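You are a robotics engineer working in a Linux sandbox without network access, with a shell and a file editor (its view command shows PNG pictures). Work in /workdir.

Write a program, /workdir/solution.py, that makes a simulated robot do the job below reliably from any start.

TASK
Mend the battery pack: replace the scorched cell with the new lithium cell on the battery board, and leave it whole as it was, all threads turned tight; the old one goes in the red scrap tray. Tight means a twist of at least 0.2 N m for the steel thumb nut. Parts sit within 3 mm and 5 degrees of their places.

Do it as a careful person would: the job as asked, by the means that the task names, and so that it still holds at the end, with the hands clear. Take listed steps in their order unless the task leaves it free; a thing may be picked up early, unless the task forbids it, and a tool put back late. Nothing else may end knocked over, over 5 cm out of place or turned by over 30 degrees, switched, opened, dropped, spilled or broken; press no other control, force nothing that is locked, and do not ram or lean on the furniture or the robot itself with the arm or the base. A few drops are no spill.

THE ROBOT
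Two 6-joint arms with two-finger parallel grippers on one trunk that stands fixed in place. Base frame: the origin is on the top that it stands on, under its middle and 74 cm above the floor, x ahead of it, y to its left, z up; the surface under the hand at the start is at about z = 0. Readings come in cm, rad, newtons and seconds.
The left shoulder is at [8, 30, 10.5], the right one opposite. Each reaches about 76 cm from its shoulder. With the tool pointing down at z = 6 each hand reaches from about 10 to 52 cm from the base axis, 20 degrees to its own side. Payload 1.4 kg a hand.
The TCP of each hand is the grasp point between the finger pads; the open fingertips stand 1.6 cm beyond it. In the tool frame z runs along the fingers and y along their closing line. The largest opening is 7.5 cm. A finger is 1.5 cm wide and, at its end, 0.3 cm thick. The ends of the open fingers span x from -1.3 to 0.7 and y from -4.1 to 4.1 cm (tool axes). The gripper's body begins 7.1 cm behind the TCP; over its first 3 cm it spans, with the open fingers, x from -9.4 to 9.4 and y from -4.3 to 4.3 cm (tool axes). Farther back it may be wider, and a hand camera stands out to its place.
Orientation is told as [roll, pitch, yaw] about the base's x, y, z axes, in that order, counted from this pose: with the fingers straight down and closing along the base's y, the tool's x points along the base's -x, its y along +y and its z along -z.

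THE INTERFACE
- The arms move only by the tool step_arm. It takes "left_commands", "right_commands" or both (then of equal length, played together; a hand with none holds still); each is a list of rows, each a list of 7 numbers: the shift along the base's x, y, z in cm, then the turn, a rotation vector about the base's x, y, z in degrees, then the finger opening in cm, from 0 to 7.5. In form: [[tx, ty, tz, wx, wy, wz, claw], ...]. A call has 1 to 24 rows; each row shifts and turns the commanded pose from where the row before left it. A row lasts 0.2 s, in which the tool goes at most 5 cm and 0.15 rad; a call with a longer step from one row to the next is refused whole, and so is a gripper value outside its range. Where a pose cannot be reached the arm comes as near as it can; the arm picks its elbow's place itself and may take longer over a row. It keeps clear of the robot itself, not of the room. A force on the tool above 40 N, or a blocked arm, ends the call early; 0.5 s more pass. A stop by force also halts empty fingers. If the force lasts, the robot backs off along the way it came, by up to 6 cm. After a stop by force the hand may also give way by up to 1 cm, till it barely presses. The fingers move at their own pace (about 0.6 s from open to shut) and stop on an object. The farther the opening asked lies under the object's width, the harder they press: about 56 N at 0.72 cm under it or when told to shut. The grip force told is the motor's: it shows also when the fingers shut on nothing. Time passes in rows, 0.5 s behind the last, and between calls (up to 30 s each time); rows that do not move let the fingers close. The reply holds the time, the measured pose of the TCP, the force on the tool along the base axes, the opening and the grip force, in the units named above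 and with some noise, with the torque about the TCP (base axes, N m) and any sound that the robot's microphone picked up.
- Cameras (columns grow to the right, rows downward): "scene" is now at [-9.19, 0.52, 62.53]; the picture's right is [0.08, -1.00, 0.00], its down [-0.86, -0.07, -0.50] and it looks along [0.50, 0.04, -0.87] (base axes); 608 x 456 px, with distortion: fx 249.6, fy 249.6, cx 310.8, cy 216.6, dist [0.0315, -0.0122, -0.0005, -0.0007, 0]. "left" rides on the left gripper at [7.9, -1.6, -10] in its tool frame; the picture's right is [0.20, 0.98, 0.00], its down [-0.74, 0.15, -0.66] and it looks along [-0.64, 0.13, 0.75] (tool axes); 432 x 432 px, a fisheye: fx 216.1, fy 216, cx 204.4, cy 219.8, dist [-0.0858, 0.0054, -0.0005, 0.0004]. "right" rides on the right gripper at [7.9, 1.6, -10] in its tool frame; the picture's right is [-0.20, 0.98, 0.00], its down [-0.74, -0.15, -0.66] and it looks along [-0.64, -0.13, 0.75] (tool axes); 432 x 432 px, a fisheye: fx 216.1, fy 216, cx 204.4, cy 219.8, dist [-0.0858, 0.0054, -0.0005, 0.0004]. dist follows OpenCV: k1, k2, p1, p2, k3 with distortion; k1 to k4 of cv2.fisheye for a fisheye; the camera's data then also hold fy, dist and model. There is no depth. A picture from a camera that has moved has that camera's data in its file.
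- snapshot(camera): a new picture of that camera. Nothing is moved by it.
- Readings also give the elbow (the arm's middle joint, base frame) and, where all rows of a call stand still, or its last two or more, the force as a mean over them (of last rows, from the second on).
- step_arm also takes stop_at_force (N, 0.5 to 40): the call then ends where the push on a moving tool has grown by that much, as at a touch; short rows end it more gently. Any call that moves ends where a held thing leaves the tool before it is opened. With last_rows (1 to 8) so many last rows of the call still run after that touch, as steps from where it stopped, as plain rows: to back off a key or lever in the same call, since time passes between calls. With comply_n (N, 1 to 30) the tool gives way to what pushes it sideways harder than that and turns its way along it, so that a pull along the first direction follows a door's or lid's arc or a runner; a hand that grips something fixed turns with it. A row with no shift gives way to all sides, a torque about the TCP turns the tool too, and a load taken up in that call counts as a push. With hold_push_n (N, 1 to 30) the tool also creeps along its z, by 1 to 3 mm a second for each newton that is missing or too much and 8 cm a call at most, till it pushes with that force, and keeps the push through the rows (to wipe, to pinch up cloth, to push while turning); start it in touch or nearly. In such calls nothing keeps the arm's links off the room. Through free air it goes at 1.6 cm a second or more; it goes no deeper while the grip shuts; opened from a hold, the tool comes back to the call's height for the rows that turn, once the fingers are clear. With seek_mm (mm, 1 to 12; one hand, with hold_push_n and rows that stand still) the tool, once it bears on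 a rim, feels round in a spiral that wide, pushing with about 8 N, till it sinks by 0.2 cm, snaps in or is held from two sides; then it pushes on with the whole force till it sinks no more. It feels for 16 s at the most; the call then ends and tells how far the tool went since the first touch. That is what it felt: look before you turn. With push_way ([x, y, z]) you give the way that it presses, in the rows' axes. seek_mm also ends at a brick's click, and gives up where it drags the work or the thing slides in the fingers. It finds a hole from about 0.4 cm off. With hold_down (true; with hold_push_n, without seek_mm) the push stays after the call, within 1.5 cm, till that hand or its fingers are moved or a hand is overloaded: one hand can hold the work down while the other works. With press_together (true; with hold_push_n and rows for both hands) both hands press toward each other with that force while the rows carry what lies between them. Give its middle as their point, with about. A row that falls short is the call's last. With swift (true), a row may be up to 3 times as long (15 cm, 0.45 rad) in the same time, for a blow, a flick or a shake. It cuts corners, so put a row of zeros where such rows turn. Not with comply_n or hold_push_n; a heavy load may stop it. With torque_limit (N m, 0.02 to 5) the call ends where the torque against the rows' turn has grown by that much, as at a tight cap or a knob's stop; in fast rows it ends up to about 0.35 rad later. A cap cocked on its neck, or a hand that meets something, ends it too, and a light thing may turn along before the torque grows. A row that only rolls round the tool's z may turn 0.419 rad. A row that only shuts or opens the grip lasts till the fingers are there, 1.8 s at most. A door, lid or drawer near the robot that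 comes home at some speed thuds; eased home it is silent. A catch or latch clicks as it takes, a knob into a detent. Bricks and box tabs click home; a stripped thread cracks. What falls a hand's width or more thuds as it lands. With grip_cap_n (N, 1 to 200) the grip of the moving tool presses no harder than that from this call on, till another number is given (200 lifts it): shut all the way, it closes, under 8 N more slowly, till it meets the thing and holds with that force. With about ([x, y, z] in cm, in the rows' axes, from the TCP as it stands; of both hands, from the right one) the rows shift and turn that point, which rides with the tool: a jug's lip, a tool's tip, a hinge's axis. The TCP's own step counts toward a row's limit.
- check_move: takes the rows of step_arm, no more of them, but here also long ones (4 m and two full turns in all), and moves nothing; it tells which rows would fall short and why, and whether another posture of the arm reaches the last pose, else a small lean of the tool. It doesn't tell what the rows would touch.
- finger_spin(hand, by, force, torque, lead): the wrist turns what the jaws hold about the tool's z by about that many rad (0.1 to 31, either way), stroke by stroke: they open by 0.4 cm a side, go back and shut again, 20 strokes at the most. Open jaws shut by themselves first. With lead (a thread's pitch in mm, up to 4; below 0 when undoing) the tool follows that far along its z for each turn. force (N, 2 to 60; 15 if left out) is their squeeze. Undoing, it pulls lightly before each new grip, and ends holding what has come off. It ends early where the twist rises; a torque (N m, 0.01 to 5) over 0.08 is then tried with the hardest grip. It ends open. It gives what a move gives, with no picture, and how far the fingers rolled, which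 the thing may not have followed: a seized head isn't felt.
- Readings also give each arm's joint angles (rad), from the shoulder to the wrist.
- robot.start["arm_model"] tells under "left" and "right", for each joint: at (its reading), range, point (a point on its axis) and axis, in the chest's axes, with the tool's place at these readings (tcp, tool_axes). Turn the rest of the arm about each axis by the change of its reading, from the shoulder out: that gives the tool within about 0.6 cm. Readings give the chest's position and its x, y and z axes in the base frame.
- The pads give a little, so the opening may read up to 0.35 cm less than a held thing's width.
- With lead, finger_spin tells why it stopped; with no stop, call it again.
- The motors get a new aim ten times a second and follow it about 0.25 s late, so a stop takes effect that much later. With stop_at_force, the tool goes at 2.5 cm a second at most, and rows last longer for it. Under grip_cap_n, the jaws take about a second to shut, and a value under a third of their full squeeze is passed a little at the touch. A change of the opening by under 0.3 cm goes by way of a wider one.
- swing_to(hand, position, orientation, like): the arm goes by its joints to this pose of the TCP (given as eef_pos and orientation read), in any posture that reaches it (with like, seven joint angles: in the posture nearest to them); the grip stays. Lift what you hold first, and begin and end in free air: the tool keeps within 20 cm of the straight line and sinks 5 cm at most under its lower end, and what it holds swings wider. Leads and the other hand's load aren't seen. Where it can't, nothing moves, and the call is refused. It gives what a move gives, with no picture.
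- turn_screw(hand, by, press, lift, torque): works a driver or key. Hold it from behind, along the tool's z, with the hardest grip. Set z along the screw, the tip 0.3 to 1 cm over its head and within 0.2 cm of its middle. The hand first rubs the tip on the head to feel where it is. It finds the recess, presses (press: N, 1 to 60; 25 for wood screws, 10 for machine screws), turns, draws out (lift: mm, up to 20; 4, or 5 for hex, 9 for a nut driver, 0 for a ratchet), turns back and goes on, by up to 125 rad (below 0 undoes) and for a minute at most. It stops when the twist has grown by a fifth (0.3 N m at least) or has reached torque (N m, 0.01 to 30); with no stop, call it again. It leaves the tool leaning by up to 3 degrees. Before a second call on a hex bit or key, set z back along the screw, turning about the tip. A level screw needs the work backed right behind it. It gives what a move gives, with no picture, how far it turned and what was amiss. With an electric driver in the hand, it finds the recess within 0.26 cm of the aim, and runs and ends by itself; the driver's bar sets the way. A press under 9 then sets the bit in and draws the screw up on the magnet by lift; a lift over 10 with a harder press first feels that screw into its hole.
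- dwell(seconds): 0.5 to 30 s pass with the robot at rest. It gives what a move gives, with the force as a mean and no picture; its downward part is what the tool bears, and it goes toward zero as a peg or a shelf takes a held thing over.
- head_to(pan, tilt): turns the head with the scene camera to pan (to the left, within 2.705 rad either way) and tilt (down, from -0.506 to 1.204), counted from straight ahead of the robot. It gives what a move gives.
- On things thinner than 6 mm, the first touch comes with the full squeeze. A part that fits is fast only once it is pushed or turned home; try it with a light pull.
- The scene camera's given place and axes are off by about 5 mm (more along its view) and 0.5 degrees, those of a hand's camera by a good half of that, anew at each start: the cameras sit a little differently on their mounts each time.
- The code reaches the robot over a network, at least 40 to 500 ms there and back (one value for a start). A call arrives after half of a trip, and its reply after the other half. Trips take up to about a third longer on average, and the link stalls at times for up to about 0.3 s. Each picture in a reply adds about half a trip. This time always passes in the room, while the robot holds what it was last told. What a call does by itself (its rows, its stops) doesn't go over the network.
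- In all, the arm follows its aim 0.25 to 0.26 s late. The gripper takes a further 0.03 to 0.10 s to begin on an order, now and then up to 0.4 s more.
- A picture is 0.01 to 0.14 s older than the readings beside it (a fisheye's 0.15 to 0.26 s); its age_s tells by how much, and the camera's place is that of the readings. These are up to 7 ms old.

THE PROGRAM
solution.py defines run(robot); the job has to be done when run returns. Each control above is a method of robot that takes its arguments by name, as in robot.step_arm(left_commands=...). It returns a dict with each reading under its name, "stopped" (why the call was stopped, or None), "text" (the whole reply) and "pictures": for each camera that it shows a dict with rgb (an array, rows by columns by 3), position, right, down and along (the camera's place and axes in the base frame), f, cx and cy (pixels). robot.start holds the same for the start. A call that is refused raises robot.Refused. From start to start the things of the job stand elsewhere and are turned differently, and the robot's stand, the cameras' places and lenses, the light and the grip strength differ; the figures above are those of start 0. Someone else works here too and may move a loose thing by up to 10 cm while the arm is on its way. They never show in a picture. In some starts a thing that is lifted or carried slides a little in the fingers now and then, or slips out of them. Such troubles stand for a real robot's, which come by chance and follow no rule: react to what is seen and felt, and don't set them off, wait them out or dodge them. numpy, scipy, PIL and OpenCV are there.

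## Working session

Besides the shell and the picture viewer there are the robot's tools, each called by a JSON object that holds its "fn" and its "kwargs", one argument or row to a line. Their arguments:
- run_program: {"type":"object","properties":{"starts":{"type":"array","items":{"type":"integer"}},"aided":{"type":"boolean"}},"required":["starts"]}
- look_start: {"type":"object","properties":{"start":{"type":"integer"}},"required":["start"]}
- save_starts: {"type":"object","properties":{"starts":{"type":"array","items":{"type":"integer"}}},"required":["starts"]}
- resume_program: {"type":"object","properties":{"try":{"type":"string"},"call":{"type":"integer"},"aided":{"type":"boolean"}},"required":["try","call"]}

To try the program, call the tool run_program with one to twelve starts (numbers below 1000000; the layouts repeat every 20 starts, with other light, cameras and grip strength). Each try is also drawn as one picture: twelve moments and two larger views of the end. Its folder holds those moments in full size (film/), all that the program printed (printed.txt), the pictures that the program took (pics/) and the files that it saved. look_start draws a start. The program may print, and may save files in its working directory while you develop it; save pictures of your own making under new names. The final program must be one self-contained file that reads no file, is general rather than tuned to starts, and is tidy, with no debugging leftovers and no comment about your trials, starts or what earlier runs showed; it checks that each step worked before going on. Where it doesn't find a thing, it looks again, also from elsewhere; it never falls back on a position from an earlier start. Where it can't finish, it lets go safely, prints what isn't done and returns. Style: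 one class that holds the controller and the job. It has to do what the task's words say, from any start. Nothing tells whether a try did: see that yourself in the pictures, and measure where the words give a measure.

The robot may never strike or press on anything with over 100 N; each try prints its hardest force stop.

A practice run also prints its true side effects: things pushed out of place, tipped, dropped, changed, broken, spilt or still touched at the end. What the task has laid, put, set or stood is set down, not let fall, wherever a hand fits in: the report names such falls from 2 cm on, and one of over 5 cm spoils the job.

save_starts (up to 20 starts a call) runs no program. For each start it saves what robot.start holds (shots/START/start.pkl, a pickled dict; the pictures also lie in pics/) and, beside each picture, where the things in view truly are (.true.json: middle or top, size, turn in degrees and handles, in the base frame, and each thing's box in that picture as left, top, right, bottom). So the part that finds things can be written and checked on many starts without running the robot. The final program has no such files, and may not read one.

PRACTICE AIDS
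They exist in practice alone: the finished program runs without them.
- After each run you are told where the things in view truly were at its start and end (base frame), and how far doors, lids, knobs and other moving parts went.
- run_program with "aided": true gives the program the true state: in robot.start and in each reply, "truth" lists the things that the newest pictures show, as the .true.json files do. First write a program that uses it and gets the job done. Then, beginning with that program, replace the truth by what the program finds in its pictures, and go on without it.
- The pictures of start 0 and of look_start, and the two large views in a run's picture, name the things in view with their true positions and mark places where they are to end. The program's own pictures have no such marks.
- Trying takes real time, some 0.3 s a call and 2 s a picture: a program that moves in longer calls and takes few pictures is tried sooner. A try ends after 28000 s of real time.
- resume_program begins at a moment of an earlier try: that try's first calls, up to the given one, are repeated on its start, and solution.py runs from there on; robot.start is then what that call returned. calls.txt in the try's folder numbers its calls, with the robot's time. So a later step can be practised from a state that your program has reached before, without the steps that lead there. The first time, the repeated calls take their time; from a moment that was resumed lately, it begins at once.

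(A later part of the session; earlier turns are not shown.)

```bash
cd /workdir; sed -n 900,1452p dev/sol.py
```

```text
            if tool is not None:
                self.travel(hand, tool, claw=7.5)
                return self.look(hand)
        return None

    def glances(self):
        """Views of the board: from the head, then from the hands around the pack and all over the mat."""
        self.make_way(None)
        yield self.scene_view()
        for x, y in ((-4, -4), (4, -4), (4, 5), (-4, 5), (-6, 20), (8, 20), (-6, -20), (8, -20), (3, 33), (3, -33)):
            view = self.glance_at(np.array([x, y, 3.]))
            if view is not None:
                yield view

    def seek(self, thing):
        """Looks for a loose thing till a second view, from close by, agrees with the first."""
        for view in self.glances():
            if self.find(view, thing):
                closer = self.glance_at(thing.T[:3, 3], thing)
                if closer is not None and self.find(closer, thing, 1.5):
                    return
            thing.T = None
        raise RuntimeError(f'the {thing.name} is not to be seen')

    def still_there(self, view, thing):
        """Measures a loose thing's pose anew; returns False if it should be in sight and is not."""
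        pixels = project(view.pic, apply(view.T @ thing.T, self.thing_outline(thing, thing.T, inv(view.T @ thing.T)[:3, 3])[:, :3]))
        return self.find(view, thing, 1.5) or (sample(view.free, pixels) > .9).sum() < 25

    def shows(self, view, cell, heights, colour):
        """How much of a colour the near side of a cell shows at these heights; nan where it is hidden."""
        eye = inv(view.T)[:3, 3]
        points = apply(cell.T, lattice([0], [0], heights))
        points += CELL.half[0] * unit((eye - points) * [1, 1, 0])
        pixels = project(view.pic, apply(view.T, points))
        seen = self.in_sight(points, eye, cell) & (sample(view.free, pixels) > .9)
        return sample(view.maps[colour], pixels)[seen].mean() if seen.sum() > 1 else np.nan

    def find_scorched(self):
        """Finds the one cell in the pack whose wrapper has lost its green."""
        for view in self.glances():
            green = np.array([self.shows(view, cell, np.linspace(-1.5, 1.5, 7), GREEN) for cell in self.cells])
            if (green < .25).sum() == 1 and (green > .5).sum() == len(green) - 1:
                self.old = self.cells[green.argmin()]
                self.old.name, self.old.colour, self.new.place = 'scorched cell', ANY, self.old.place
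                return
        raise RuntimeError('no single cell looks scorched')

    def check_hold(self, hand, view):
        """Measures where the load lies in the fingers, in case it has slid; returns whether that worked."""
        def grip(x):
            return shift(*-x[6] * view.tool[2, :3]) @ nudge(x, TIP - [0, 0, .5]) @ hand.grip

        thing, T = hand.load, view.tool @ hand.grip
        girth = .03 * thing.kind.round    # a round thing looks a little thinner than it is
        same, slid = (self.align(view, lambda x: [hand.mount @ grip(x) @ np.diag([1 + x[7], 1 + x[7], 1, 1])],
                                 [lambda eye: self.thing_outline(thing, T, eye)], [*spread, girth], reaches)
                      for spread, reaches in (([.02, .03, .02, .005, .003, .005, .03], (2, 1.5)),
                                              ([.08, .05, .08, .015, .08, .015, .5], (9, 6, 4, 2, 1.5))))
        if slid.share > max(.55, same.share + .15) and slid.good > 15:
            hand.grip = grip(slid.x)
            self.carry(hand)
        return max(same.share, slid.share) > .45

    # ---------------------------------------------------------------- moving things

    def raised(self, hand, T):
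        """The tool's pose T, lifted till gripper and load clear everything."""
        points = hull(hand.claw)
        if hand.load is not None:
            points = np.vstack([points, apply(hand.grip, corners(hand.load.kind))])
        return shift(z=max(0, CLEAR - apply(T, points)[:, 2].min())) @ T

    def travel(self, hand, goal, claw=None):
        """Goes to the goal at a height that clears everything, with the other hand out of the way."""
        self.make_way(hand)
        hand.away = True
        self.rise(hand, still=0)
        self.move(hand, self.raised(hand, goal), goal, claw=claw)

    def rise(self, hand, still=2):
        self.move(hand, self.raised(hand, self.where(hand)), pace=1.5, still=still)

    def make_way(self, hand):
        for other in self.hands:
            if other is not hand:
                self.go_home(other)

    def go_home(self, hand):
        if hand.away:
            home = self.raised(hand, self.model(hand, hand.zero)[0])
            self.move(hand, self.raised(hand, self.where(hand)), home)
            hand.away = False

    def by_distance(self, *points):
        return sorted(self.hands, key=lambda hand: max(norm(self.offset(hand, p)) for p in points))

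    def choose(self, hand, poses, width, *but, room=0.):
        """Of these poses of the tool, the one in reach that leaves most room around the gripper."""
        points, options = hull(width), []
        tools = spread_over(np.array(poses), points)
        for T, free, heights in zip(poses, self.room(tools, *but), tools[..., 2] - MAT_TOP):
            if free.min() >= room and np.minimum(free, heights)[points[:, 2] < -1].min() > .5:
                roll = yaw_of(T) - self.bearing(hand, T[:3, 3])
                options.append((-min(2.5, free.min()) - .4 * np.cos(roll), T))
        for _, T in sorted(options, key=lambda option: option[0]):
            if self.reaches(hand, T) and self.reaches(hand, shift(z=3) @ T):
                self.make_way(hand)
                if self.passes(hand, T):
                    return T
        return None

    def placings(self, kind, grip, T, yaws):
        """The poses of the tool that bring a thing with this grip to T; for a round thing one at each yaw."""
        tool = T @ inv(grip)
        return [nudge([0, 0, 0, 0, 0, yaw - yaw_of(tool)], T[:3, 3]) @ tool for yaw in yaws] if kind.round else [tool]

    def grasp_at(self, kind, T, yaw, lean):
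        """The tool's pose for gripping a thing at T. One on its side is taken below its middle, near its upper end."""
        tips = T[:3, 3] + [0, 0, height(kind, T) - kind.depth]
        if lies(kind, T):
            tips = apply(T, [0, 0, kind.half[2] / 2]) - [0, 0, .45]
        return tool_pose(tips, yaw, lean) @ shift(*-TIP)

    def yaws(self, thing):
        """The yaws of the tool at which a thing can be gripped."""
        if lies(thing.kind, thing.T):
            return np.arctan2(thing.T[1, 2], thing.T[0, 2]) + np.array([0, np.pi])
        if thing.kind.round and thing.seat is None:
            return ALL_YAWS
        return yaw_of(thing.T if thing.seat is None else self.pack) + ACROSS

    def pick(self, hand, thing, grasp):
        """Grips a thing from above and lifts it."""
        kind, width = thing.kind, 2 * thing.kind.half[0]
        yaw, over = yaw_of(grasp), shift(z=kind.depth + 1.2)
        self.travel(hand, self.raised(hand, over @ grasp), claw=width + 2.4)
        for near in (False, True):
            if near:
                self.move(hand, over @ grasp)
            view = self.look(hand)
            if thing.seat is not None and not view.shows_pack:
                raise RuntimeError('the pack is not where it was')
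            if thing.seat is None and not self.still_there(view, thing):
                thing.T = None
                raise RuntimeError(f'the {thing.name} is not where it was')
            yaw = max(self.yaws(thing), key=lambda other: np.cos(other - yaw))
            grasp = self.grasp_at(kind, thing.T, yaw, lean_of(grasp))
        self.move(hand, grasp, pace=.7, still=3)
        self.trim(hand, TIP, apply(grasp, TIP), .07, 4)
        if not (self.shut(hand, width, 40) and self.lift(hand, thing)):
            self.rest(hand, width + 2.4)
            raise RuntimeError(f'the {thing.name} could not be lifted')

    def shut(self, hand, width, force):
        self.rest(hand, 0., 2, grip_cap_n=force)
        return abs(hand.width - width) < .35

    def lift(self, hand, thing):
        """Notes how the thing lies in the fingers and raises it straight up."""
        view = self.look(hand, touching=True)
        if thing.seat is None:
            middle = view.tool @ shift(*apply(inv(view.tool), thing.T[:3, 3]) * [1, 0, 1])
            fit = self.fit_thing(view, thing, pose(thing.T, [*middle[:2, 3], thing.T[2, 3]]), [.3, .3, 0, 0, 0, .05],
                                 (6, 3, 2, 1.5))
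            if fit.share > .5:
                thing.T = fit.T
        start, seat = self.where(hand), thing.seat
        hand.load, hand.grip, thing.seat = thing, inv(view.tool) @ thing.T, None
        self.move(hand, shift(z=2.) @ start, pace=.4, push=0)
        if seat is not None and not (self.where(hand)[2, 3] > start[2, 3] + 1.2 and self.look(hand, True).shows_pack):
            self.move(hand, start, pace=.4, push=0)
            hand.load, thing.seat = None, seat
            return False
        self.rise(hand)
        self.check_hold(hand, self.look(hand))
        return True

    def free_spot(self, hand, taker):
        """A pose of the hand's load on a free part of the mat, where the taker reaches it well; upright if it can be."""
        thing, kind = hand.load, hand.load.kind
        places = lattice(np.arange(MAT[0][0] + 3, MAT[1][0] - 2, 1.5), np.arange(MAT[0][1] + 3, MAT[1][1] - 2, 1.5), [0])
        stretch = np.max([abs(norm(self.offset(arm, places), axis=1) - 28) - 5 for arm in (hand, taker)], 0).clip(0)
        turns = [spin(yaw) for yaw in ([0] if kind.round else np.arange(0, 2 * np.pi, np.pi / 4))]
        for rests in [turns] + [[ON_ITS_SIDE]] * int(lies(kind, thing.T)):
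            options = []
            for rest in rests:
                rest = shift(z=MAT_TOP + height(kind, rest)) @ rest
                points = places[:, None] + apply(rest, corners(kind, 2.))
                inside = ((points > np.add(MAT[0], 2)) & (points < np.add(MAT[1], -2)))[..., :2].all((1, 2))
                room = self.room(points, thing).min(1)
                cost = .4 * stretch + .1 * norm(places, axis=1) - np.minimum(room, 4.5)
                options += [(cost[i], shift(*places[i]) @ rest) for i in np.flatnonzero(inside & (room > 2))]
            for _, T in sorted(options, key=lambda option: option[0])[:120]:
                tool = self.choose(hand, self.placings(kind, hand.grip, T, ALL_YAWS), 5., thing, room=1.5)
                if tool is not None:
                    return tool @ hand.grip
        raise RuntimeError(f'there is no free place for the {thing.name}')

    def set_down(self, hand, T):
        """Sets the load down at pose T, lets go and rises."""
        self.travel(hand, shift(z=2) @ T @ inv(hand.grip))
        self.check_hold(hand, self.look(hand))
        self.move(hand, shift(z=-.35) @ T @ inv(hand.grip), pace=.5, still=3, push=0)
        self.let_go(hand, T)

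    def let_go(self, hand, T):
        thing, hand.load = hand.load, None
        self.rest(hand, 2 * thing.kind.half[0] + 2)
        thing.T = T
        self.move(hand, shift(z=3.5) @ self.where(hand), pace=1.)

    def park(self, hand, taker=None):
        thing = hand.load
        self.set_down(hand, self.free_spot(hand, taker or hand))
        if not self.still_there(self.look(hand), thing):
            self.seek(thing)

    def empty_hands(self):
        for hand in self.hands:
            if hand.load is not None:
                self.park(hand)

    def plan(self, hand, thing, T, yaws):
        """A grasp of the thing with which the hand can bring it to T at one of the yaws (or just lift it), or None."""
        kind, claw = thing.kind, 2 * thing.kind.half[0] + 2.4
        leans = kind.leans if T is not None else kind.leans + SPARE_LEANS
        groups = [[(yaw, lean) for yaw in self.yaws(thing)] for lean in leans]
        if lies(kind, thing.T) and T is None:    # with these leans it can be stood up
            groups.insert(0, list(zip(self.yaws(thing), (-.55, .6))))
        for group in groups if kind.round else [[one] for group in groups for one in group]:
            grasp = self.choose(hand, [self.grasp_at(kind, thing.T, *one) for one in group], claw, thing)
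            if grasp is not None and (T is None or self.choose(
                    hand, self.placings(kind, inv(grasp) @ thing.T, T, yaws), claw, thing) is not None):
                return grasp
        return None

    def fetch(self, thing, T=None, yaws=ALL_YAWS, takers=None):
        """Picks a thing up with a hand that can bring it to T, if need be by way of the mat; returns that hand."""
        self.empty_hands()
        for _ in range(3):
            if thing.T is None:
                self.seek(thing)
            ends = [P[:3, 3] for P in (thing.T, T) if P is not None]
            options = [(hand, T) for hand in takers or self.by_distance(*ends)]
            for hand, goal in options + [(hand, None) for hand in self.by_distance(ends[0])]:
                grasp = self.plan(hand, thing, goal, yaws)
                if grasp is not None:
                    break
            else:
                break
            self.pick(hand, thing, grasp)
            if goal is T:
                return hand
            self.park(hand, (takers or self.by_distance(ends[-1]))[0])
        raise RuntimeError(f'the {thing.name} is out of reach')

    # ---------------------------------------------------------------- fitting things into the pack

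    def line_up(self, hand, seat, yaw, fine=True):
        """Brings the load to a pose over the pack, going by what the hand's camera sees of both."""
        kind = hand.load.kind
        foot = [0, 0, -kind.half[2]]
        for _ in range(6):
            view = self.look(hand)
            self.check_hold(hand, view)
            T = self.pack @ seat
            tool = self.placings(kind, hand.grip, T, [yaw])[0]
            off, tilt = apply(T, foot) - apply(hand.load.T, foot), norm(gap(tool, self.where(hand))[3:5])
            if not view.shows_pack:
                self.move(hand, shift(z=1.) @ self.where(hand), pace=.5)
            elif norm(off[:2]) < .5 and -.6 < off[2] < .25 and tilt < .035:
                if fine:
                    self.trim(hand, apply(hand.grip, foot), apply(T, foot), yaw=None if kind.round else yaw_of(tool))
                return
            else:
                if off[2] > -.8:
                    self.move(hand, shift(z=1.) @ tool, pace=.5)
                self.move(hand, tool, pace=.6, still=3)
        raise RuntimeError(f'the {hand.load.name} cannot be lined up with its place')

    def above_place(self, hand):
        """How far the load is above its place."""
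        self.carry(hand)
        return hand.load.T[2, 3] - hand.load.place[2, 3]

    def insert(self, thing, depth):
        """Fetches a thing and lowers it into its place, which it enters depth cm higher up."""
        hand = self.fetch(thing, self.pack @ thing.place, ACROSS)
        kind = thing.kind
        tool = self.choose(hand, self.placings(kind, hand.grip, self.pack @ thing.place, ACROSS), 4., thing)
        if tool is None:
            raise RuntimeError(f'the place of the {thing.name} is out of reach')
        self.travel(hand, self.raised(hand, tool))
        if kind is CELL:
            self.line_up(hand, shift(z=POST_TOP - SLOT_FLOOR + .8) @ thing.place, yaw_of(tool), fine=False)
        for x, y in AROUND:
            self.line_up(hand, shift(.12 * x, .12 * y, depth + .4) @ thing.place, yaw_of(tool))
            start = self.where(hand)
            self.move(hand, shift(z=-1.1) @ start, pace=.2, still=3, push=0)
            if self.above_place(hand) < depth - .3:
                self.move(hand, shift(z=-.3 - self.above_place(hand)) @ self.where(hand), pace=.25, push=0)
                self.press(hand, 6)
                if self.above_place(hand) < .25:
                    self.let_go(hand, self.pack @ thing.place)
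                    thing.seat = thing.place
                    return
            self.move(hand, shift(z=1.) @ start, pace=.4, still=0)
        raise RuntimeError(f'the {thing.name} does not go into its place')

    # ---------------------------------------------------------------- the nuts

    def spin_pose(self, p, yaw, pivot=TIP):
        return tool_pose(p, yaw, SPIN_LEAN) @ shift(*-pivot)

    def tips_on(self, nut):
        return apply(self.pack @ (nut.place if nut.seat is None else nut.seat), [0, 0, -.2])

    def spin_range(self, hand, nut):
        """The yaws between which the wrist can turn the fingers about a nut."""
        p, ends = self.tips_on(nut), []
        for way in (-1, 1):
            yaws = self.bearing(hand, p) + way * np.arange(STROKE / 2, .5, -.1)
            ends.append(next((yaw for yaw in yaws if self.reaches(hand, self.spin_pose(p, yaw + .05 * way))), yaws[-1]))
        return ends

    def yaw(self, hand, near):
        return near + wrapped(yaw_of(self.where(hand)) - near)

    def sweep(self, hand, p, start, end, pivot=TIP, drift=(0, 0, 0), pace=.145, **options):
        """Turns the fingers about the upright through p, with shoulder and elbow at rest."""
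        path, q, z = [], hand.q, apply(self.where(hand), pivot)[2]
        n = int(np.ceil(abs(end - start) / pace + .5))
        for s in (np.arange(n) + .5) / (n - .5):
            goal = self.spin_pose([*p[:2], z] + s * np.array(drift), start + s * (end - start), pivot)
            q = self.solve(hand, goal, q, wrist=True)
            path.append(q)
        return self.follow(hand, path, **options)

    def surround(self, hand, nut, yaw):
        """Brings the open fingers to both sides of a nut on its stud."""
        for _ in range(5):
            if not self.look(hand).shows_pack:
                self.move(hand, shift(z=1.8) @ self.where(hand), pace=1.)
                continue
            tips = self.tips_on(nut)
            goal, off = self.spin_pose(tips, yaw), tips - apply(self.where(hand), TIP)
            if norm(off[:2]) < .7 and abs(off[2]) < .6 and norm(gap(goal, self.where(hand))[3:5]) < .035:
                left = self.trim(hand, TIP, tips, .07, 4)
                if norm(left[:2]) < .3 and abs(left[2]) < .3:
                    return
            if off[2] > -1.:
                self.move(hand, shift(z=1.8) @ self.where(hand), pace=1.)
            if norm(off[:2]) > .4:
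                self.move(hand, shift(z=1.8) @ goal)
            self.move(hand, goal, pace=.6, still=3)
        raise RuntimeError(f'the fingers do not settle around the {nut.name}')

    def grip_nut(self, hand, nut, yaw, force):
        """Lets go, winds the wrist back to yaw and grips the nut anew."""
        for _ in range(3):
            if hand.claw < NUT_CLAW:
                self.rest(hand, NUT_CLAW)
                self.sweep(hand, self.tips_on(nut), self.yaw(hand, self.bearing(hand, nut.T[:3, 3])), yaw, still=2)
            self.surround(hand, nut, yaw)
            if self.shut(hand, 2 * NUT.half[0], force):
                return
        if hand.width < 1:
            nut.seat = nut.T = None
        raise RuntimeError(f'the {nut.name} cannot be gripped')

    def stroke(self, hand, nut, end, push=0, still=0, **options):
        """Turns the gripped nut, eases the pack back toward its place and counts the turns."""
        tool, p = self.where(hand), nut.T[:3, 3]
        pivot = apply(inv(tool), [*p[:2], apply(tool, TIP)[2]]) * [1, 0, 1]
        drift = np.clip(.5 * (apply(self.pack_place, nut.place[:3, 3]) - p), -.25, .25) * [1, 1, 0]
        start = self.yaw(hand, self.bearing(hand, p))
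        done = self.sweep(hand, apply(tool, pivot), start, end, pivot, drift * abs(end - start) / STROKE,
                          still=still, push=push, **options)
        self.set_turns(nut, nut.turns + (self.yaw(hand, self.bearing(hand, p)) - start) / (2 * np.pi))
        return done

    def set_turns(self, nut, turns):
        nut.turns = turns
        nut.seat = shift(z=THREAD_PITCH * np.clip(turns, 0, THREAD_TURNS)) @ nut.place
        nut.T = self.pack @ nut.seat

    def unscrew(self, nut):
        """Turns a nut off its stud and lifts it. The fingers let go only while the thread still holds it."""
        hand = self.by_distance(self.tips_on(nut))[0]
        low, high = self.spin_range(hand, nut)
        self.travel(hand, shift(z=2) @ self.spin_pose(self.tips_on(nut), low), claw=NUT_CLAW)
        last_grip = THREAD_TURNS - .25
        while nut.turns < THREAD_TURNS + 3:
            last = nut.turns > last_grip - .1
            self.grip_nut(hand, nut, low, 200 if nut.turns < .3 else 25)
            if not self.stroke(hand, nut, high if last else min(high, low + (last_grip - nut.turns) * 2 * np.pi)):
                raise RuntimeError(f'the {nut.name} does not turn')
            if last:
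                self.rest(hand, rows=2)
                if self.lift(hand, nut):
                    return hand
        raise RuntimeError(f'the {nut.name} does not come off')

    def start_thread(self, hand, nut):
        """Sets the held nut on its stud and turns it till the thread holds it against a pull."""
        low, high = self.spin_range(hand, nut)
        over = shift(z=STUD_TOP - BAR_TOP + .35) @ nut.place
        self.travel(hand, self.raised(hand, self.placings(NUT, hand.grip, self.pack @ over, [high])[0]))
        for x, y in AROUND:
            self.line_up(hand, shift(.12 * x, .12 * y) @ over, high)
            self.move(hand, shift(z=-.7) @ self.where(hand), pace=.2, push=0)
            self.press(hand, 4)
            self.set_turns(nut, THREAD_TURNS)
            self.stroke(hand, nut, low, push=4)
            self.rest(hand, rows=2)
            if self.press(hand, -6) < .45:
                self.rest(hand, rows=2)
                hand.load = None
                return
            nut.seat = None
            self.travel(hand, self.raised(hand, self.placings(NUT, hand.grip, self.pack @ over, [high])[0]))
        raise RuntimeError(f'the thread does not take the {nut.name}')

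    def screw_on(self, nut):
        """Runs a nut down its stud and turns it tight."""
        hand = self.by_distance(self.tips_on(nut))[0]
        low, high = self.spin_range(hand, nut)
        if nut.seat is None:
            self.start_thread(self.fetch(nut, self.pack @ nut.place, [(low + high) / 2], [hand]), nut)
        else:
            self.travel(hand, shift(z=2) @ self.spin_pose(self.tips_on(nut), high), claw=NUT_CLAW)
        for _ in range(20):
            self.grip_nut(hand, nut, high, 25)
            near = nut.turns < 1
            runs = self.stroke(hand, nut, low, push=6 * near, pace=.08 if near else .145, torque_limit=.15)
            snug = not runs or self.twist(hand) > .16
            self.rest(hand)
            if snug and nut.turns < 1 and self.tighten(hand, nut, (low + high) / 2 + .3):
                self.set_turns(nut, 0)
                return self.rise(hand)
        raise RuntimeError(f'the {nut.name} does not get tight')

    def twist(self, hand):
        return -hand.moment @ hand.command[:3, 2]

    def tighten(self, hand, nut, yaw):
        """Bears down on a nut and turns it in small steps; returns whether it came to the twist of a tight one."""
        self.grip_nut(hand, nut, yaw, 200)
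        self.press(hand, HOLD_DOWN)
        for end in self.yaw(hand, yaw) - .05 * np.arange(1, 17):
            self.stroke(hand, nut, end, push=HOLD_DOWN, still=3)
            twist = self.twist(hand)
            if twist > TWIST:
                break
        self.stroke(hand, nut, end + .015, still=1)
        self.play(hand, [hand.aim], NUT_CLAW)
        return twist > TWIST

    # ---------------------------------------------------------------- the job

    def warm_up(self):
        self.board = self.find_board(self.robot.start['pictures']['scene'])
        view = self.scene_view()
        self.find(view, self.tray)
        self.find(view, self.new)
        for hand in self.hands:
            for x, y in ((-2, 14), (-4, 18), (0, 10)):
                p = np.array([x, y * hand.side, 16.])
                self.travel(hand, tool_pose(p, self.bearing(hand, p) / 2, .2), claw=7.5)
                if self.calibrate(hand):
                    break
            else:
                raise RuntimeError(f'the {hand.name} camera does not make out the board')
        self.pack_place = self.pack
        for thing in (self.new, self.tray):
            if thing.T is None:
                self.seek(thing)

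    def in_tray(self):
        """The pose of the scorched cell in the middle of the tray, upright or on its side as it is now."""
        rest = ON_ITS_SIDE if lies(CELL, self.old.T) else np.eye(4)
        return shift(*self.tray.T[:2, 3], TRAY_FLOOR + height(CELL, rest)) @ rest

    def scrapped(self):
        return (abs(apply(inv(self.tray.T), self.old.T[:3, 3])) < [3.5, 5, 2.6]).all()

    def scrap(self):
        """Sets the scorched cell down in the tray."""
        cell = self.old
        self.empty_hands()
        for thing in (self.tray, cell):
            if thing.T is None:
                self.seek(thing)
        if self.scrapped():
            return
        hand = self.fetch(cell, self.in_tray())
        for _ in range(4):
            planned = self.tray.T
            tool = self.choose(hand, self.placings(CELL, hand.grip, self.in_tray(), ALL_YAWS), 4., cell)
            if tool is None:
                raise RuntimeError('the tray is out of reach')
            self.travel(hand, self.raised(hand, tool))
            view = self.look(hand)
            self.check_hold(hand, view)
            if not self.find(view, self.tray):
                self.seek(self.tray)
            if norm(gap(self.tray.T, planned)[:3]) < 1.:
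                self.set_down(hand, tool @ hand.grip)
                if not self.still_there(self.look(hand), cell):
                    self.seek(cell)
                if self.scrapped():
                    return
                raise RuntimeError('the scorched cell is not in the tray')
        raise RuntimeError('the tray does not stay in one place')

    def take_off(self, thing):
        """Takes a nut or the bar off the pack and lays it on the mat."""
        self.empty_hands()
        if thing.T is None:
            self.seek(thing)
        if thing.T[2, 3] > 5:
            self.park(self.unscrew(thing) if thing.kind is NUT and thing.seat is not None else self.fetch(thing))

    def back_off(self):
        """Opens the fingers that carry nothing and takes the hands away."""
        for hand in self.hands:
            if hand.load is None and hand.claw < 1:
                self.rest(hand)
                self.rest(hand, min(7.5, hand.width + 1.6))
            if hand.away:
                self.rise(hand)
        self.make_way(None)

    def attempt(self, step, *things):
        """Does a step, and begins it anew after a trouble."""
        for left in range(5, -1, -1):
            try:
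                return step(*things)
            except RuntimeError:
                if not left:
                    raise
                self.back_off()
                self.find_pack()

    def mend(self):
        steps = [(self.warm_up,), (self.find_scorched,), *[(self.take_off, thing) for thing in (*self.nuts, self.bar)],
                 (self.scrap,), (self.insert, self.new, SLOT_RIM - SLOT_FLOOR), (self.insert, self.bar, STUD_TOP - POST_TOP),
                 *[(self.screw_on, nut) for nut in self.nuts]]
        for step in steps:
            self.attempt(*step)
        for hand in self.hands:
            self.go_home(hand)
```

```bash
cd /workdir; cat dev/dev.py dev/ld.py dev/ed.py sum.sh ctx.sh m.sh; cat solution.py; ls runs; ls runs/024* | head -30; nproc
```

```text
import sys,pickle,time,os,traceback,numpy as np,cv2
sys.path.insert(0,'/workdir/dev')
np.set_printoptions(suppress=True,linewidth=250,precision=2)
LOG=[sys.stdout]
def log(*a): print(*a,file=LOG[0],flush=True)
def draw(M,view,fits,scale=2):
    im=view.pic['rgb'][:,:,::-1]; im=(255*(im/255.)**.7).astype(np.uint8)
    im=cv2.resize(im,None,fx=scale,fy=scale,interpolation=cv2.INTER_CUBIC)
    P=lambda u:tuple(np.round((u+.5)*scale-.5).astype(int).tolist())
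    for f in fits:
        rows,(hit,across,found,seen)=f.dbg; at=M.project(view.pic,rows[:,:3]); e=((at-hit)*across).sum(1)
        for u in at[seen]: cv2.circle(im,P(u),1,(0,255,255),-1)
        for u,x in zip(hit[found],e[found]): cv2.circle(im,P(u),1,(0,255,0) if abs(x)<.8 else (0,0,255),-1)
    if view.pic['model']=='fisheye': im=im[::-1,::-1]
    return np.ascontiguousarray(im)
class Spy:
    def __init__(s,robot):
        s.r=robot; s.start=robot.start; s.Refused=robot.Refused; s.n=0; s.last=robot.start; s.truth=robot.start.get('truth'); s.t0=time.time(); s.tn=0
    def __getattr__(s,name):
        def f(**k):
            r=getattr(s.r,name)(**k); s.n+=1
            if r.get('truth'): s.truth=r['truth']; s.tn=s.n
            if 'clock' in r and 'left_eef_pos' in r: s.last=r
            known=('clock','left_','right_','chest','head pan','taken')
            extra=[l for l in r['text'].split('\n') if not l.startswith(known) and 'joints allow' not in l and not l.startswith(('hardest press','stops so far','stopped in'))]
            opts={a:b for a,b in k.items() if 'commands' not in a}
            if name=='check_move':
                if 'every row' not in r['text']: log('   check_move',r['text'][:110])
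            elif name not in('step_arm','snapshot','dwell') or (set(opts)-{'grip_cap_n','camera','seconds','torque_limit'}) or extra or r['stopped']:
                h=k.get('hand') or ('left' if 'left_commands' in k else 'right')
                log('   #%d %s %s | %s | %s | w %s g %s F %s M %s t %s'%(s.n,name,opts,r['stopped'],' / '.join(extra),r.get(h+'_gripper_width'),r.get(h+'_grip_force'),r.get(h+'_contact_force'),r.get(h+'_moment'),r.get('clock')))
            return r
        return f
def fmt(M,T):
    R=T[:3,:3]@M.TOOL_DOWN
    return '%s tilt %s yaw %.1f'%(T[:3,3],np.degrees(R[:2,2]).round(1),np.degrees(M.yaw_of(T)))
def fmto(T):
    R=T[:3,:3]
    return '%s tilt %s%s yaw %.1f'%(T[:3,3],np.degrees(R[:2,2]).round(1),'' if R[2,2]>0 else ' FLIP',np.degrees(np.arctan2(R[1,0],R[0,0])))
def wrap(M):
    class D(M.PackMender):
        pics=True
        def __init__(s,robot):
            s.k=0; s.views=[]; s.fits=[]; s.moves=[]
            super().__init__(Spy(robot))
            t=[t for t in robot.start.get('truth') or [] if t['name']=='battery board']
            s.H=np.r_[np.subtract(t[0]['centre'][:2],[3,0]),0] if t else None
        def truth_of(s,thing,T):
            key={'new cell':'lithium cell','cell':'cell','scorched cell':'scorched','scrap tray':'red scrap','contact bar':'contact bar'}.get(thing.name,'nut')
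            ts=[t for t in s.robot.truth or [] if key in t['name']]
            if not ts or s.H is None: return ''
            t=min(ts,key=lambda t:M.norm(np.array(t['centre'])-s.H-T[:3,3]))
            return 'ERR %s true yaw %s tilt %s'%(T[:3,3]-(np.array(t['centre'])-s.H),(t['yaw']+180)%180-90,t['tilt'])
        def find_edges(s,view,outline,reach,free):
            r=super().find_edges(view,outline,reach,free); s.edges=(outline,r); return r
        def align(s,view,*a,**k):
            f=super().align(view,*a,**k); f.dbg=s.edges; s.fits.append(f); return f
        def pic(s,name,view,fits):
            s.k+=1
            if s.pics: cv2.imwrite('d%03d_%s.jpg'%(s.k,name),draw(M,view,fits),[cv2.IMWRITE_JPEG_QUALITY,88])
        def look(s,hand,*a,**k):
            s.fits=[]; guess=s.where(hand); view=super().look(hand,*a,**k)
            fit=([f for f in s.fits if f.T is view.T] or [max(s.fits,key=lambda f:f.good)])[0]
            s.pic('look',view,[fit]); T=M.inv(fit.T)@hand.mount; g=M.gap(T,guess)
            log(' look',s.k,hand.name[0],fit.good,round(fit.share,2),'%d/%d'%fit.each[1],'LOST' if not view.located else '' if view.shows_pack else 'nopack','d',fit.doubt[:3].max().round(2),'off',g[:3],np.degrees(g[3:]).round(1),'pack',s.pack[:2,3],np.degrees(M.yaw_of(s.pack)).round(1),'TCP',fmt(M,T),'w',hand.width,'#',s.robot.n,'t',s.robot.last['clock'])
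            s.views.append(dict(k=s.k,pic=view.pic,T=view.T,located=view.located,pack=s.pack,hand=hand.name,mount=hand.mount,width=hand.width,q=hand.q,truth=s.robot.truth,n=s.robot.n,grip=hand.grip,load=getattr(hand.load,'name',None),things=[(t.name,t.T,None if t.seat is None else t.seat.copy()) for t in s.things],H=s.H))
            return view
        def scene_view(s):
            view=super().scene_view(); s.pic('scene',view,s.fits[-1:])
            s.views.append(dict(k=s.k,pic=view.pic,T=view.T,pack=s.pack,hand=None,truth=s.robot.truth,n=s.robot.n,things=[(t.name,t.T,None if t.seat is None else t.seat.copy()) for t in s.things],H=s.H))
            return view
        def calibrate(s,hand):
            r=super().calibrate(hand); f=s.fits[-1]; log('  fingers',r,f.good,round(f.share,2),f.x[:3]); return r
        def find(s,view,thing,*a,**k):
            s.fits=[]; r=super().find(view,thing,*a,**k); s.pic('find',view,s.fits[-1:])
            log('   find',s.k,thing.name,r,[(int(f.good),round(float(f.share),2)) for f in s.fits],*([fmto(thing.T),s.truth_of(thing,thing.T)] if r else [])); return r
        def check_hold(s,hand,view,*a,**k):
            s.fits=[]; old=hand.grip; r=super().check_hold(hand,view,*a,**k)
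            fit=s.fits[0 if hand.grip is old else -1]; s.pic('hold',view,[fit]); g=M.gap(hand.grip,old); T=view.tool@hand.grip
            log('   hold',s.k,hand.load.name,r,[(int(f.good),round(float(f.share),2)) for f in s.fits][:6],'d',g[:3],np.degrees(g[3:]).round(1),fmto(T),s.truth_of(hand.load,T)); return r
        def play(s,hand,aims,claw=None,**o):
            q0=hand.q
            try: return super().play(hand,aims,claw,**o)
            finally: s.moves.append(dict(n=s.robot.n,hand=hand.name,q0=q0,aims=np.array(aims),q=hand.q,F=hand.force,M=hand.moment,sag=hand.sag,play=hand.play,caller=sys._getframe(1).f_code.co_name,J=s.chain(hand,hand.q)[1]))
        def trim(s,hand,point,goal,*a,**k):
            n=s.robot.n; off0=goal-M.apply(s.where(hand),point); r=super().trim(hand,point,goal,*a,**k); log('   trim',off0,'->',r,'in',s.robot.n-n); return r
        def press(s,hand,force):
            r=super().press(hand,force); log('   press',force,round(r,2),'F',hand.force,'#',s.robot.n); return r
        def above_place(s,hand):
            r=super().above_place(hand); T=hand.load.T; log('   above',round(r,2),'xy',(M.inv(s.pack@hand.load.place)@T)[:2,3],'F',hand.force,'#',s.robot.n); return r
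        def stroke(s,hand,nut,end,*a,**k):
            r=super().stroke(hand,nut,end,*a,**k); log('   stroke',r,'turns %.2f'%nut.turns,'F',hand.force,'M',hand.moment,'w',hand.width,'g',hand.squeeze,'#',s.robot.n); return r
        def attempt(s,step,*a):
            name=step.__name__+''.join('_'+t.name.replace(' ','') for t in a if hasattr(t,'name'))
            def st(*a):
                log('STEP',name,'#',s.robot.n,'t',s.robot.last['clock'])
                try: return step(*a)
                except RuntimeError as e:
                    log('TROUBLE',name,repr(e),'#',s.robot.n,'t',s.robot.last['clock']); s.tn=getattr(s,'tn',0)+1; s.dump('t%d'%s.tn)
                    if s.tn>6: raise KeyError('too many troubles')
                    raise
            r=super().attempt(st,*a); s.dump(name); s.save(True); return r
        def tighten(s,hand,nut,*a):
            t=nut.turns; r=super().tighten(hand,nut,*a); log('TIGHT',r,'turns %.2f %.2f'%(t,nut.turns)); return r
        def tr(s,*names):
            for t in s.robot.truth or []:
                if any(n in t['name'] for n in names): log('      truth',t['name'],np.array(t['centre'])-s.H,t['yaw'],t['tilt'])
        def save(s,quiet=False):
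            if quiet: return
            pickle.dump(s.views,open('views.pkl','wb')); pickle.dump(s.moves,open('moves.pkl','wb')); log('real time',round(time.time()-s.robot.t0),'sim',s.robot.last['clock'])
        def dump(s,name):
            d={k:v for k,v in s.__dict__.items() if k not in('robot','views','fits','edges','moves')}
            d['kinds']=(M.NUT,M.CELL,M.BAR,M.TRAY)
            pickle.dump(d,open('state_%s.pkl'%name,'wb')); log('STATE',name,'at call',s.robot.n)
        @classmethod
        def load(cls,robot,path,live=True):
            s=cls.__new__(cls); s.__dict__.update(pickle.load(open(path,'rb'))); s.robot=Spy(robot); s.views=[]; s.fits=[]; s.moves=[]
            for t in s.things: t.kind=[n for o,n in zip(s.kinds,(M.NUT,M.CELL,M.BAR,M.TRAY)) if o is t.kind][0]
            for h in s.hands:
                if not hasattr(h,'sag'): h.sag,h.play=np.zeros(6),M.PLAY.copy()
            s.tray.name='scrap tray'
            if not hasattr(s,'old'): s.old=None
            for t in s.things:
                if not hasattr(t,'colour'): t.colour=t.kind.colour
            if not hasattr(s.bar,'place'):
                s.bar.place=M.shift(z=9.2)
                for n,y in zip(s.nuts,(-6.8,6.8)): n.place=M.shift(0,y,10.4)
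                for n,y in zip(s.cells,M.SLOT_Y): n.place=M.shift(0,y,5.45)
            if live: s.take(robot.start)
            return s
    return D
def main(robot,M,go,state=None):
    LOG[0]=open('log.txt','w'); D=wrap(M)
    c=D.load(robot,state) if state else D(robot)
    try: go(c)
    except Exception as e: log(traceback.format_exc()); print('EXC',repr(e)[:150])
    finally: c.save()
import sys,pickle,os; sys.path.insert(0,'/workdir/dev')
import sol as M
from sol import *
from dev import *
def ld(run,name):
    n=int(run.split('start')[1])%20
    st=pickle.load(open('/workdir/shots/%d/start.pkl'%n,'rb'))
    c=wrap(M).load(Record(start=st,Refused=Exception),'/workdir/runs/%s/state_%s.pkl'%(run,name),False); c.pics=False
    return c
def views(run): return {v['k']:v for v in pickle.load(open('/workdir/runs/%s/views.pkl'%run,'rb'))}
def remake(c,v):
    c.pack=v['pack']; c.robot.truth=v['truth']
    for t,(n,T,seat) in zip(c.things,v['things']): t.T,t.seat,t.name=T,seat,n
    view=c.make_view(v['pic'],v['T']); view.located=True
    if v['hand'] is None: return None,view
    h=[h for h in c.hands if h.name==v['hand']][0]; h.mount,h.width,h.q=v['mount'],v['width'],v['q']
    c.mask_gripper(view,h); view.tool=inv(v['T'])@h.mount
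    h.grip=v['grip']; h.load=([t for t in c.things if t.name==v['load']] or [None])[0]
    return h,view
class Ed:
    def __init__(s,f='/workdir/dev/sol.py'): s.f=f; s.s=open(f).read()
    def rep(s,a,b,n=1):
        assert s.s.count(a)==n,(s.s.count(a),a)
        s.s=s.s.replace(a,b)
    def between(s,a,b,new):
        i=s.s.index(a); j=s.s.index(b,i) if b else len(s.s); s.s=s.s[:i]+new+s.s[j:]
    def __enter__(s): return s
    def __exit__(s,t,*a):
        if t is None: compile(s.s,s.f,'exec'); open(s.f,'w').write(s.s)
#!/bin/bash
# sum.sh NNN : short summary of each start of a run
for d in /workdir/runs/$1_start*; do
python3 - $d <<'P'
import sys,re
d=sys.argv[1]
try: L=open(d+'/log.txt').read().split('\n')
except Exception: print(d,'no log'); sys.exit()
out=[];step=''
cnt={}
for l in L:
    if l.startswith('STEP'): step=l.split()[1]
    if l.startswith('TROUBLE'): out.append('\n    '+re.sub(r'RuntimeError','',l[8:])[:130])
    if l.startswith('TIGHT'): out.append(l[6:])
    if 'LOST' in l: cnt['lost']=cnt.get('lost',0)+1
    if l.startswith('   hold') and 'False' in l: cnt['nohold']=cnt.get('nohold',0)+1
    if l.startswith('   above') and step.startswith('insert'): cnt[step[7:10]]=cnt.get(step[7:10],-2)+1
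    if l.startswith('   press 4'): cnt[step[9:13]]=cnt.get(step[9:13],0)+1
    if re.match(r'\w+Error',l): out.append('\n    END '+l[:100])
    if l.startswith('real time'): out.append(l)
print(d.split('/')[-1],cnt,' | '.join(out))
P
done
#!/bin/bash
# ctx.sh run pattern nth before after
python3 - "$@" <<'P'
import sys,re
run,pat,n,b,a=sys.argv[1],sys.argv[2],int(sys.argv[3]),int(sys.argv[4]),int(sys.argv[5])
L=open('/workdir/runs/%s/log.txt'%run).read().split('\n')
i=[k for k,l in enumerate(L) if re.search(pat,l)][n]
for l in L[max(0,i-b):i+a+1]:
    if l.startswith('STATE'): continue
    l=re.sub(r' d 0\.\d+ off \[.*?\] \[.*?\] pack',' pack',l); l=re.sub(r' true yaw \S+','',l); l=l.replace('; the commanded pose is now the measured one','').replace('step_arm ','').replace(' hand)',')')
    l=re.sub(r'\[ +','[',l); l=re.sub(r' +\]',']',l); l=re.sub(r'(?<=\S) +',' ',l); l=re.sub(r'(?<![\d])0\.(?=\d)','.',l)
    print(l[:200])
P
#!/bin/bash
# m.sh run cols scale k1 k2 ... -> v/m.png
python3 - "$@" <<'P'
import sys,glob,cv2,numpy as np
run,cols,sc=sys.argv[1],int(sys.argv[2]),float(sys.argv[3])
ims=[]
for k in sys.argv[4:]:
    f=glob.glob('/workdir/runs/%s/d%03d_*.jpg'%(run,int(k)))[0]; im=cv2.imread(f)
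    if im.shape[1]>900: im=im[120:620,350:850]
    im=cv2.resize(im,(int(864*sc),)*2,interpolation=cv2.INTER_AREA); cv2.putText(im,f.split('/')[-1][:-4],(3,14),0,0.5,(0,255,255),1); ims.append(im)
while len(ims)%cols: ims.append(np.zeros_like(ims[0]))
cv2.imwrite('/workdir/v/m.png',np.vstack([np.hstack(ims[i:i+cols]) for i in range(0,len(ims),cols)]))
P
import sys,os; sys.path.insert(0,'/workdir/dev')
import sol as M
from sol import *
from dev import *
def run(robot): main(robot,M,go)
def go(c):
    c.attempt(c.warm_up)
    for nut in c.nuts:
        hand = c.by_distance(c.tips_on(nut))[0]
        low, high = c.spin_range(hand, nut)
        c.travel(hand, shift(z=2) @ c.spin_pose(c.tips_on(nut), low), claw=NUT_CLAW)
        for k in range(2):
            c.grip_nut(hand, nut, low, 200); c.stroke(hand, nut, high-.7*k)
        c.rest(hand,NUT_CLAW); c.rise(hand)
        c.attempt(c.screw_on,nut)
        c.look(hand)
    for h in c.hands: c.go_home(h)
002_start0
003_start0
004_start9
005_start0
006_start0
007_start0
008_start0
009_start0
010_start0
011_start0
012_start0
013_start0
014_start0
014_start1
014_start2
015_start0
015_start1
016_start0
016_start1
016_start11
016_start3
016_start8
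016_start9
017_start20
017_start21
017_start22
017_start23
017_start24
017_start25
017_start26
017_start27
017_start28
017_start29
017_start30
017_start31
018_start0
019_start3
020_start3
021_start3
022_start3
023_start20
023_start21
023_start22
023_start23
024_start20
024_start21
024_start22
024_start23
024_start24
024_start25
024_start26
024_start27
024_start28
024_start29
024_start30
024_start31
025_start23
025_start24
025_start25
025_start26
025_start29
025_start30
runs/024_start20:
calls.txt
d001_scene.jpg
d002_find.jpg
d003_find.jpg
d004_look.jpg
d005_look.jpg
d006_scene.jpg
d007_look.jpg
d008_look.jpg
d009_look.jpg
d010_look.jpg
d011_look.jpg
d012_look.jpg
d013_look.jpg
d014_look.jpg
d015_look.jpg
d016_look.jpg
d017_look.jpg
d018_look.jpg
d019_look.jpg
d020_look.jpg
d021_look.jpg
d022_look.jpg
d023_look.jpg
d024_hold.jpg
d025_look.jpg
d026_hold.jpg
d027_look.jpg
d028_find.jpg
2
```

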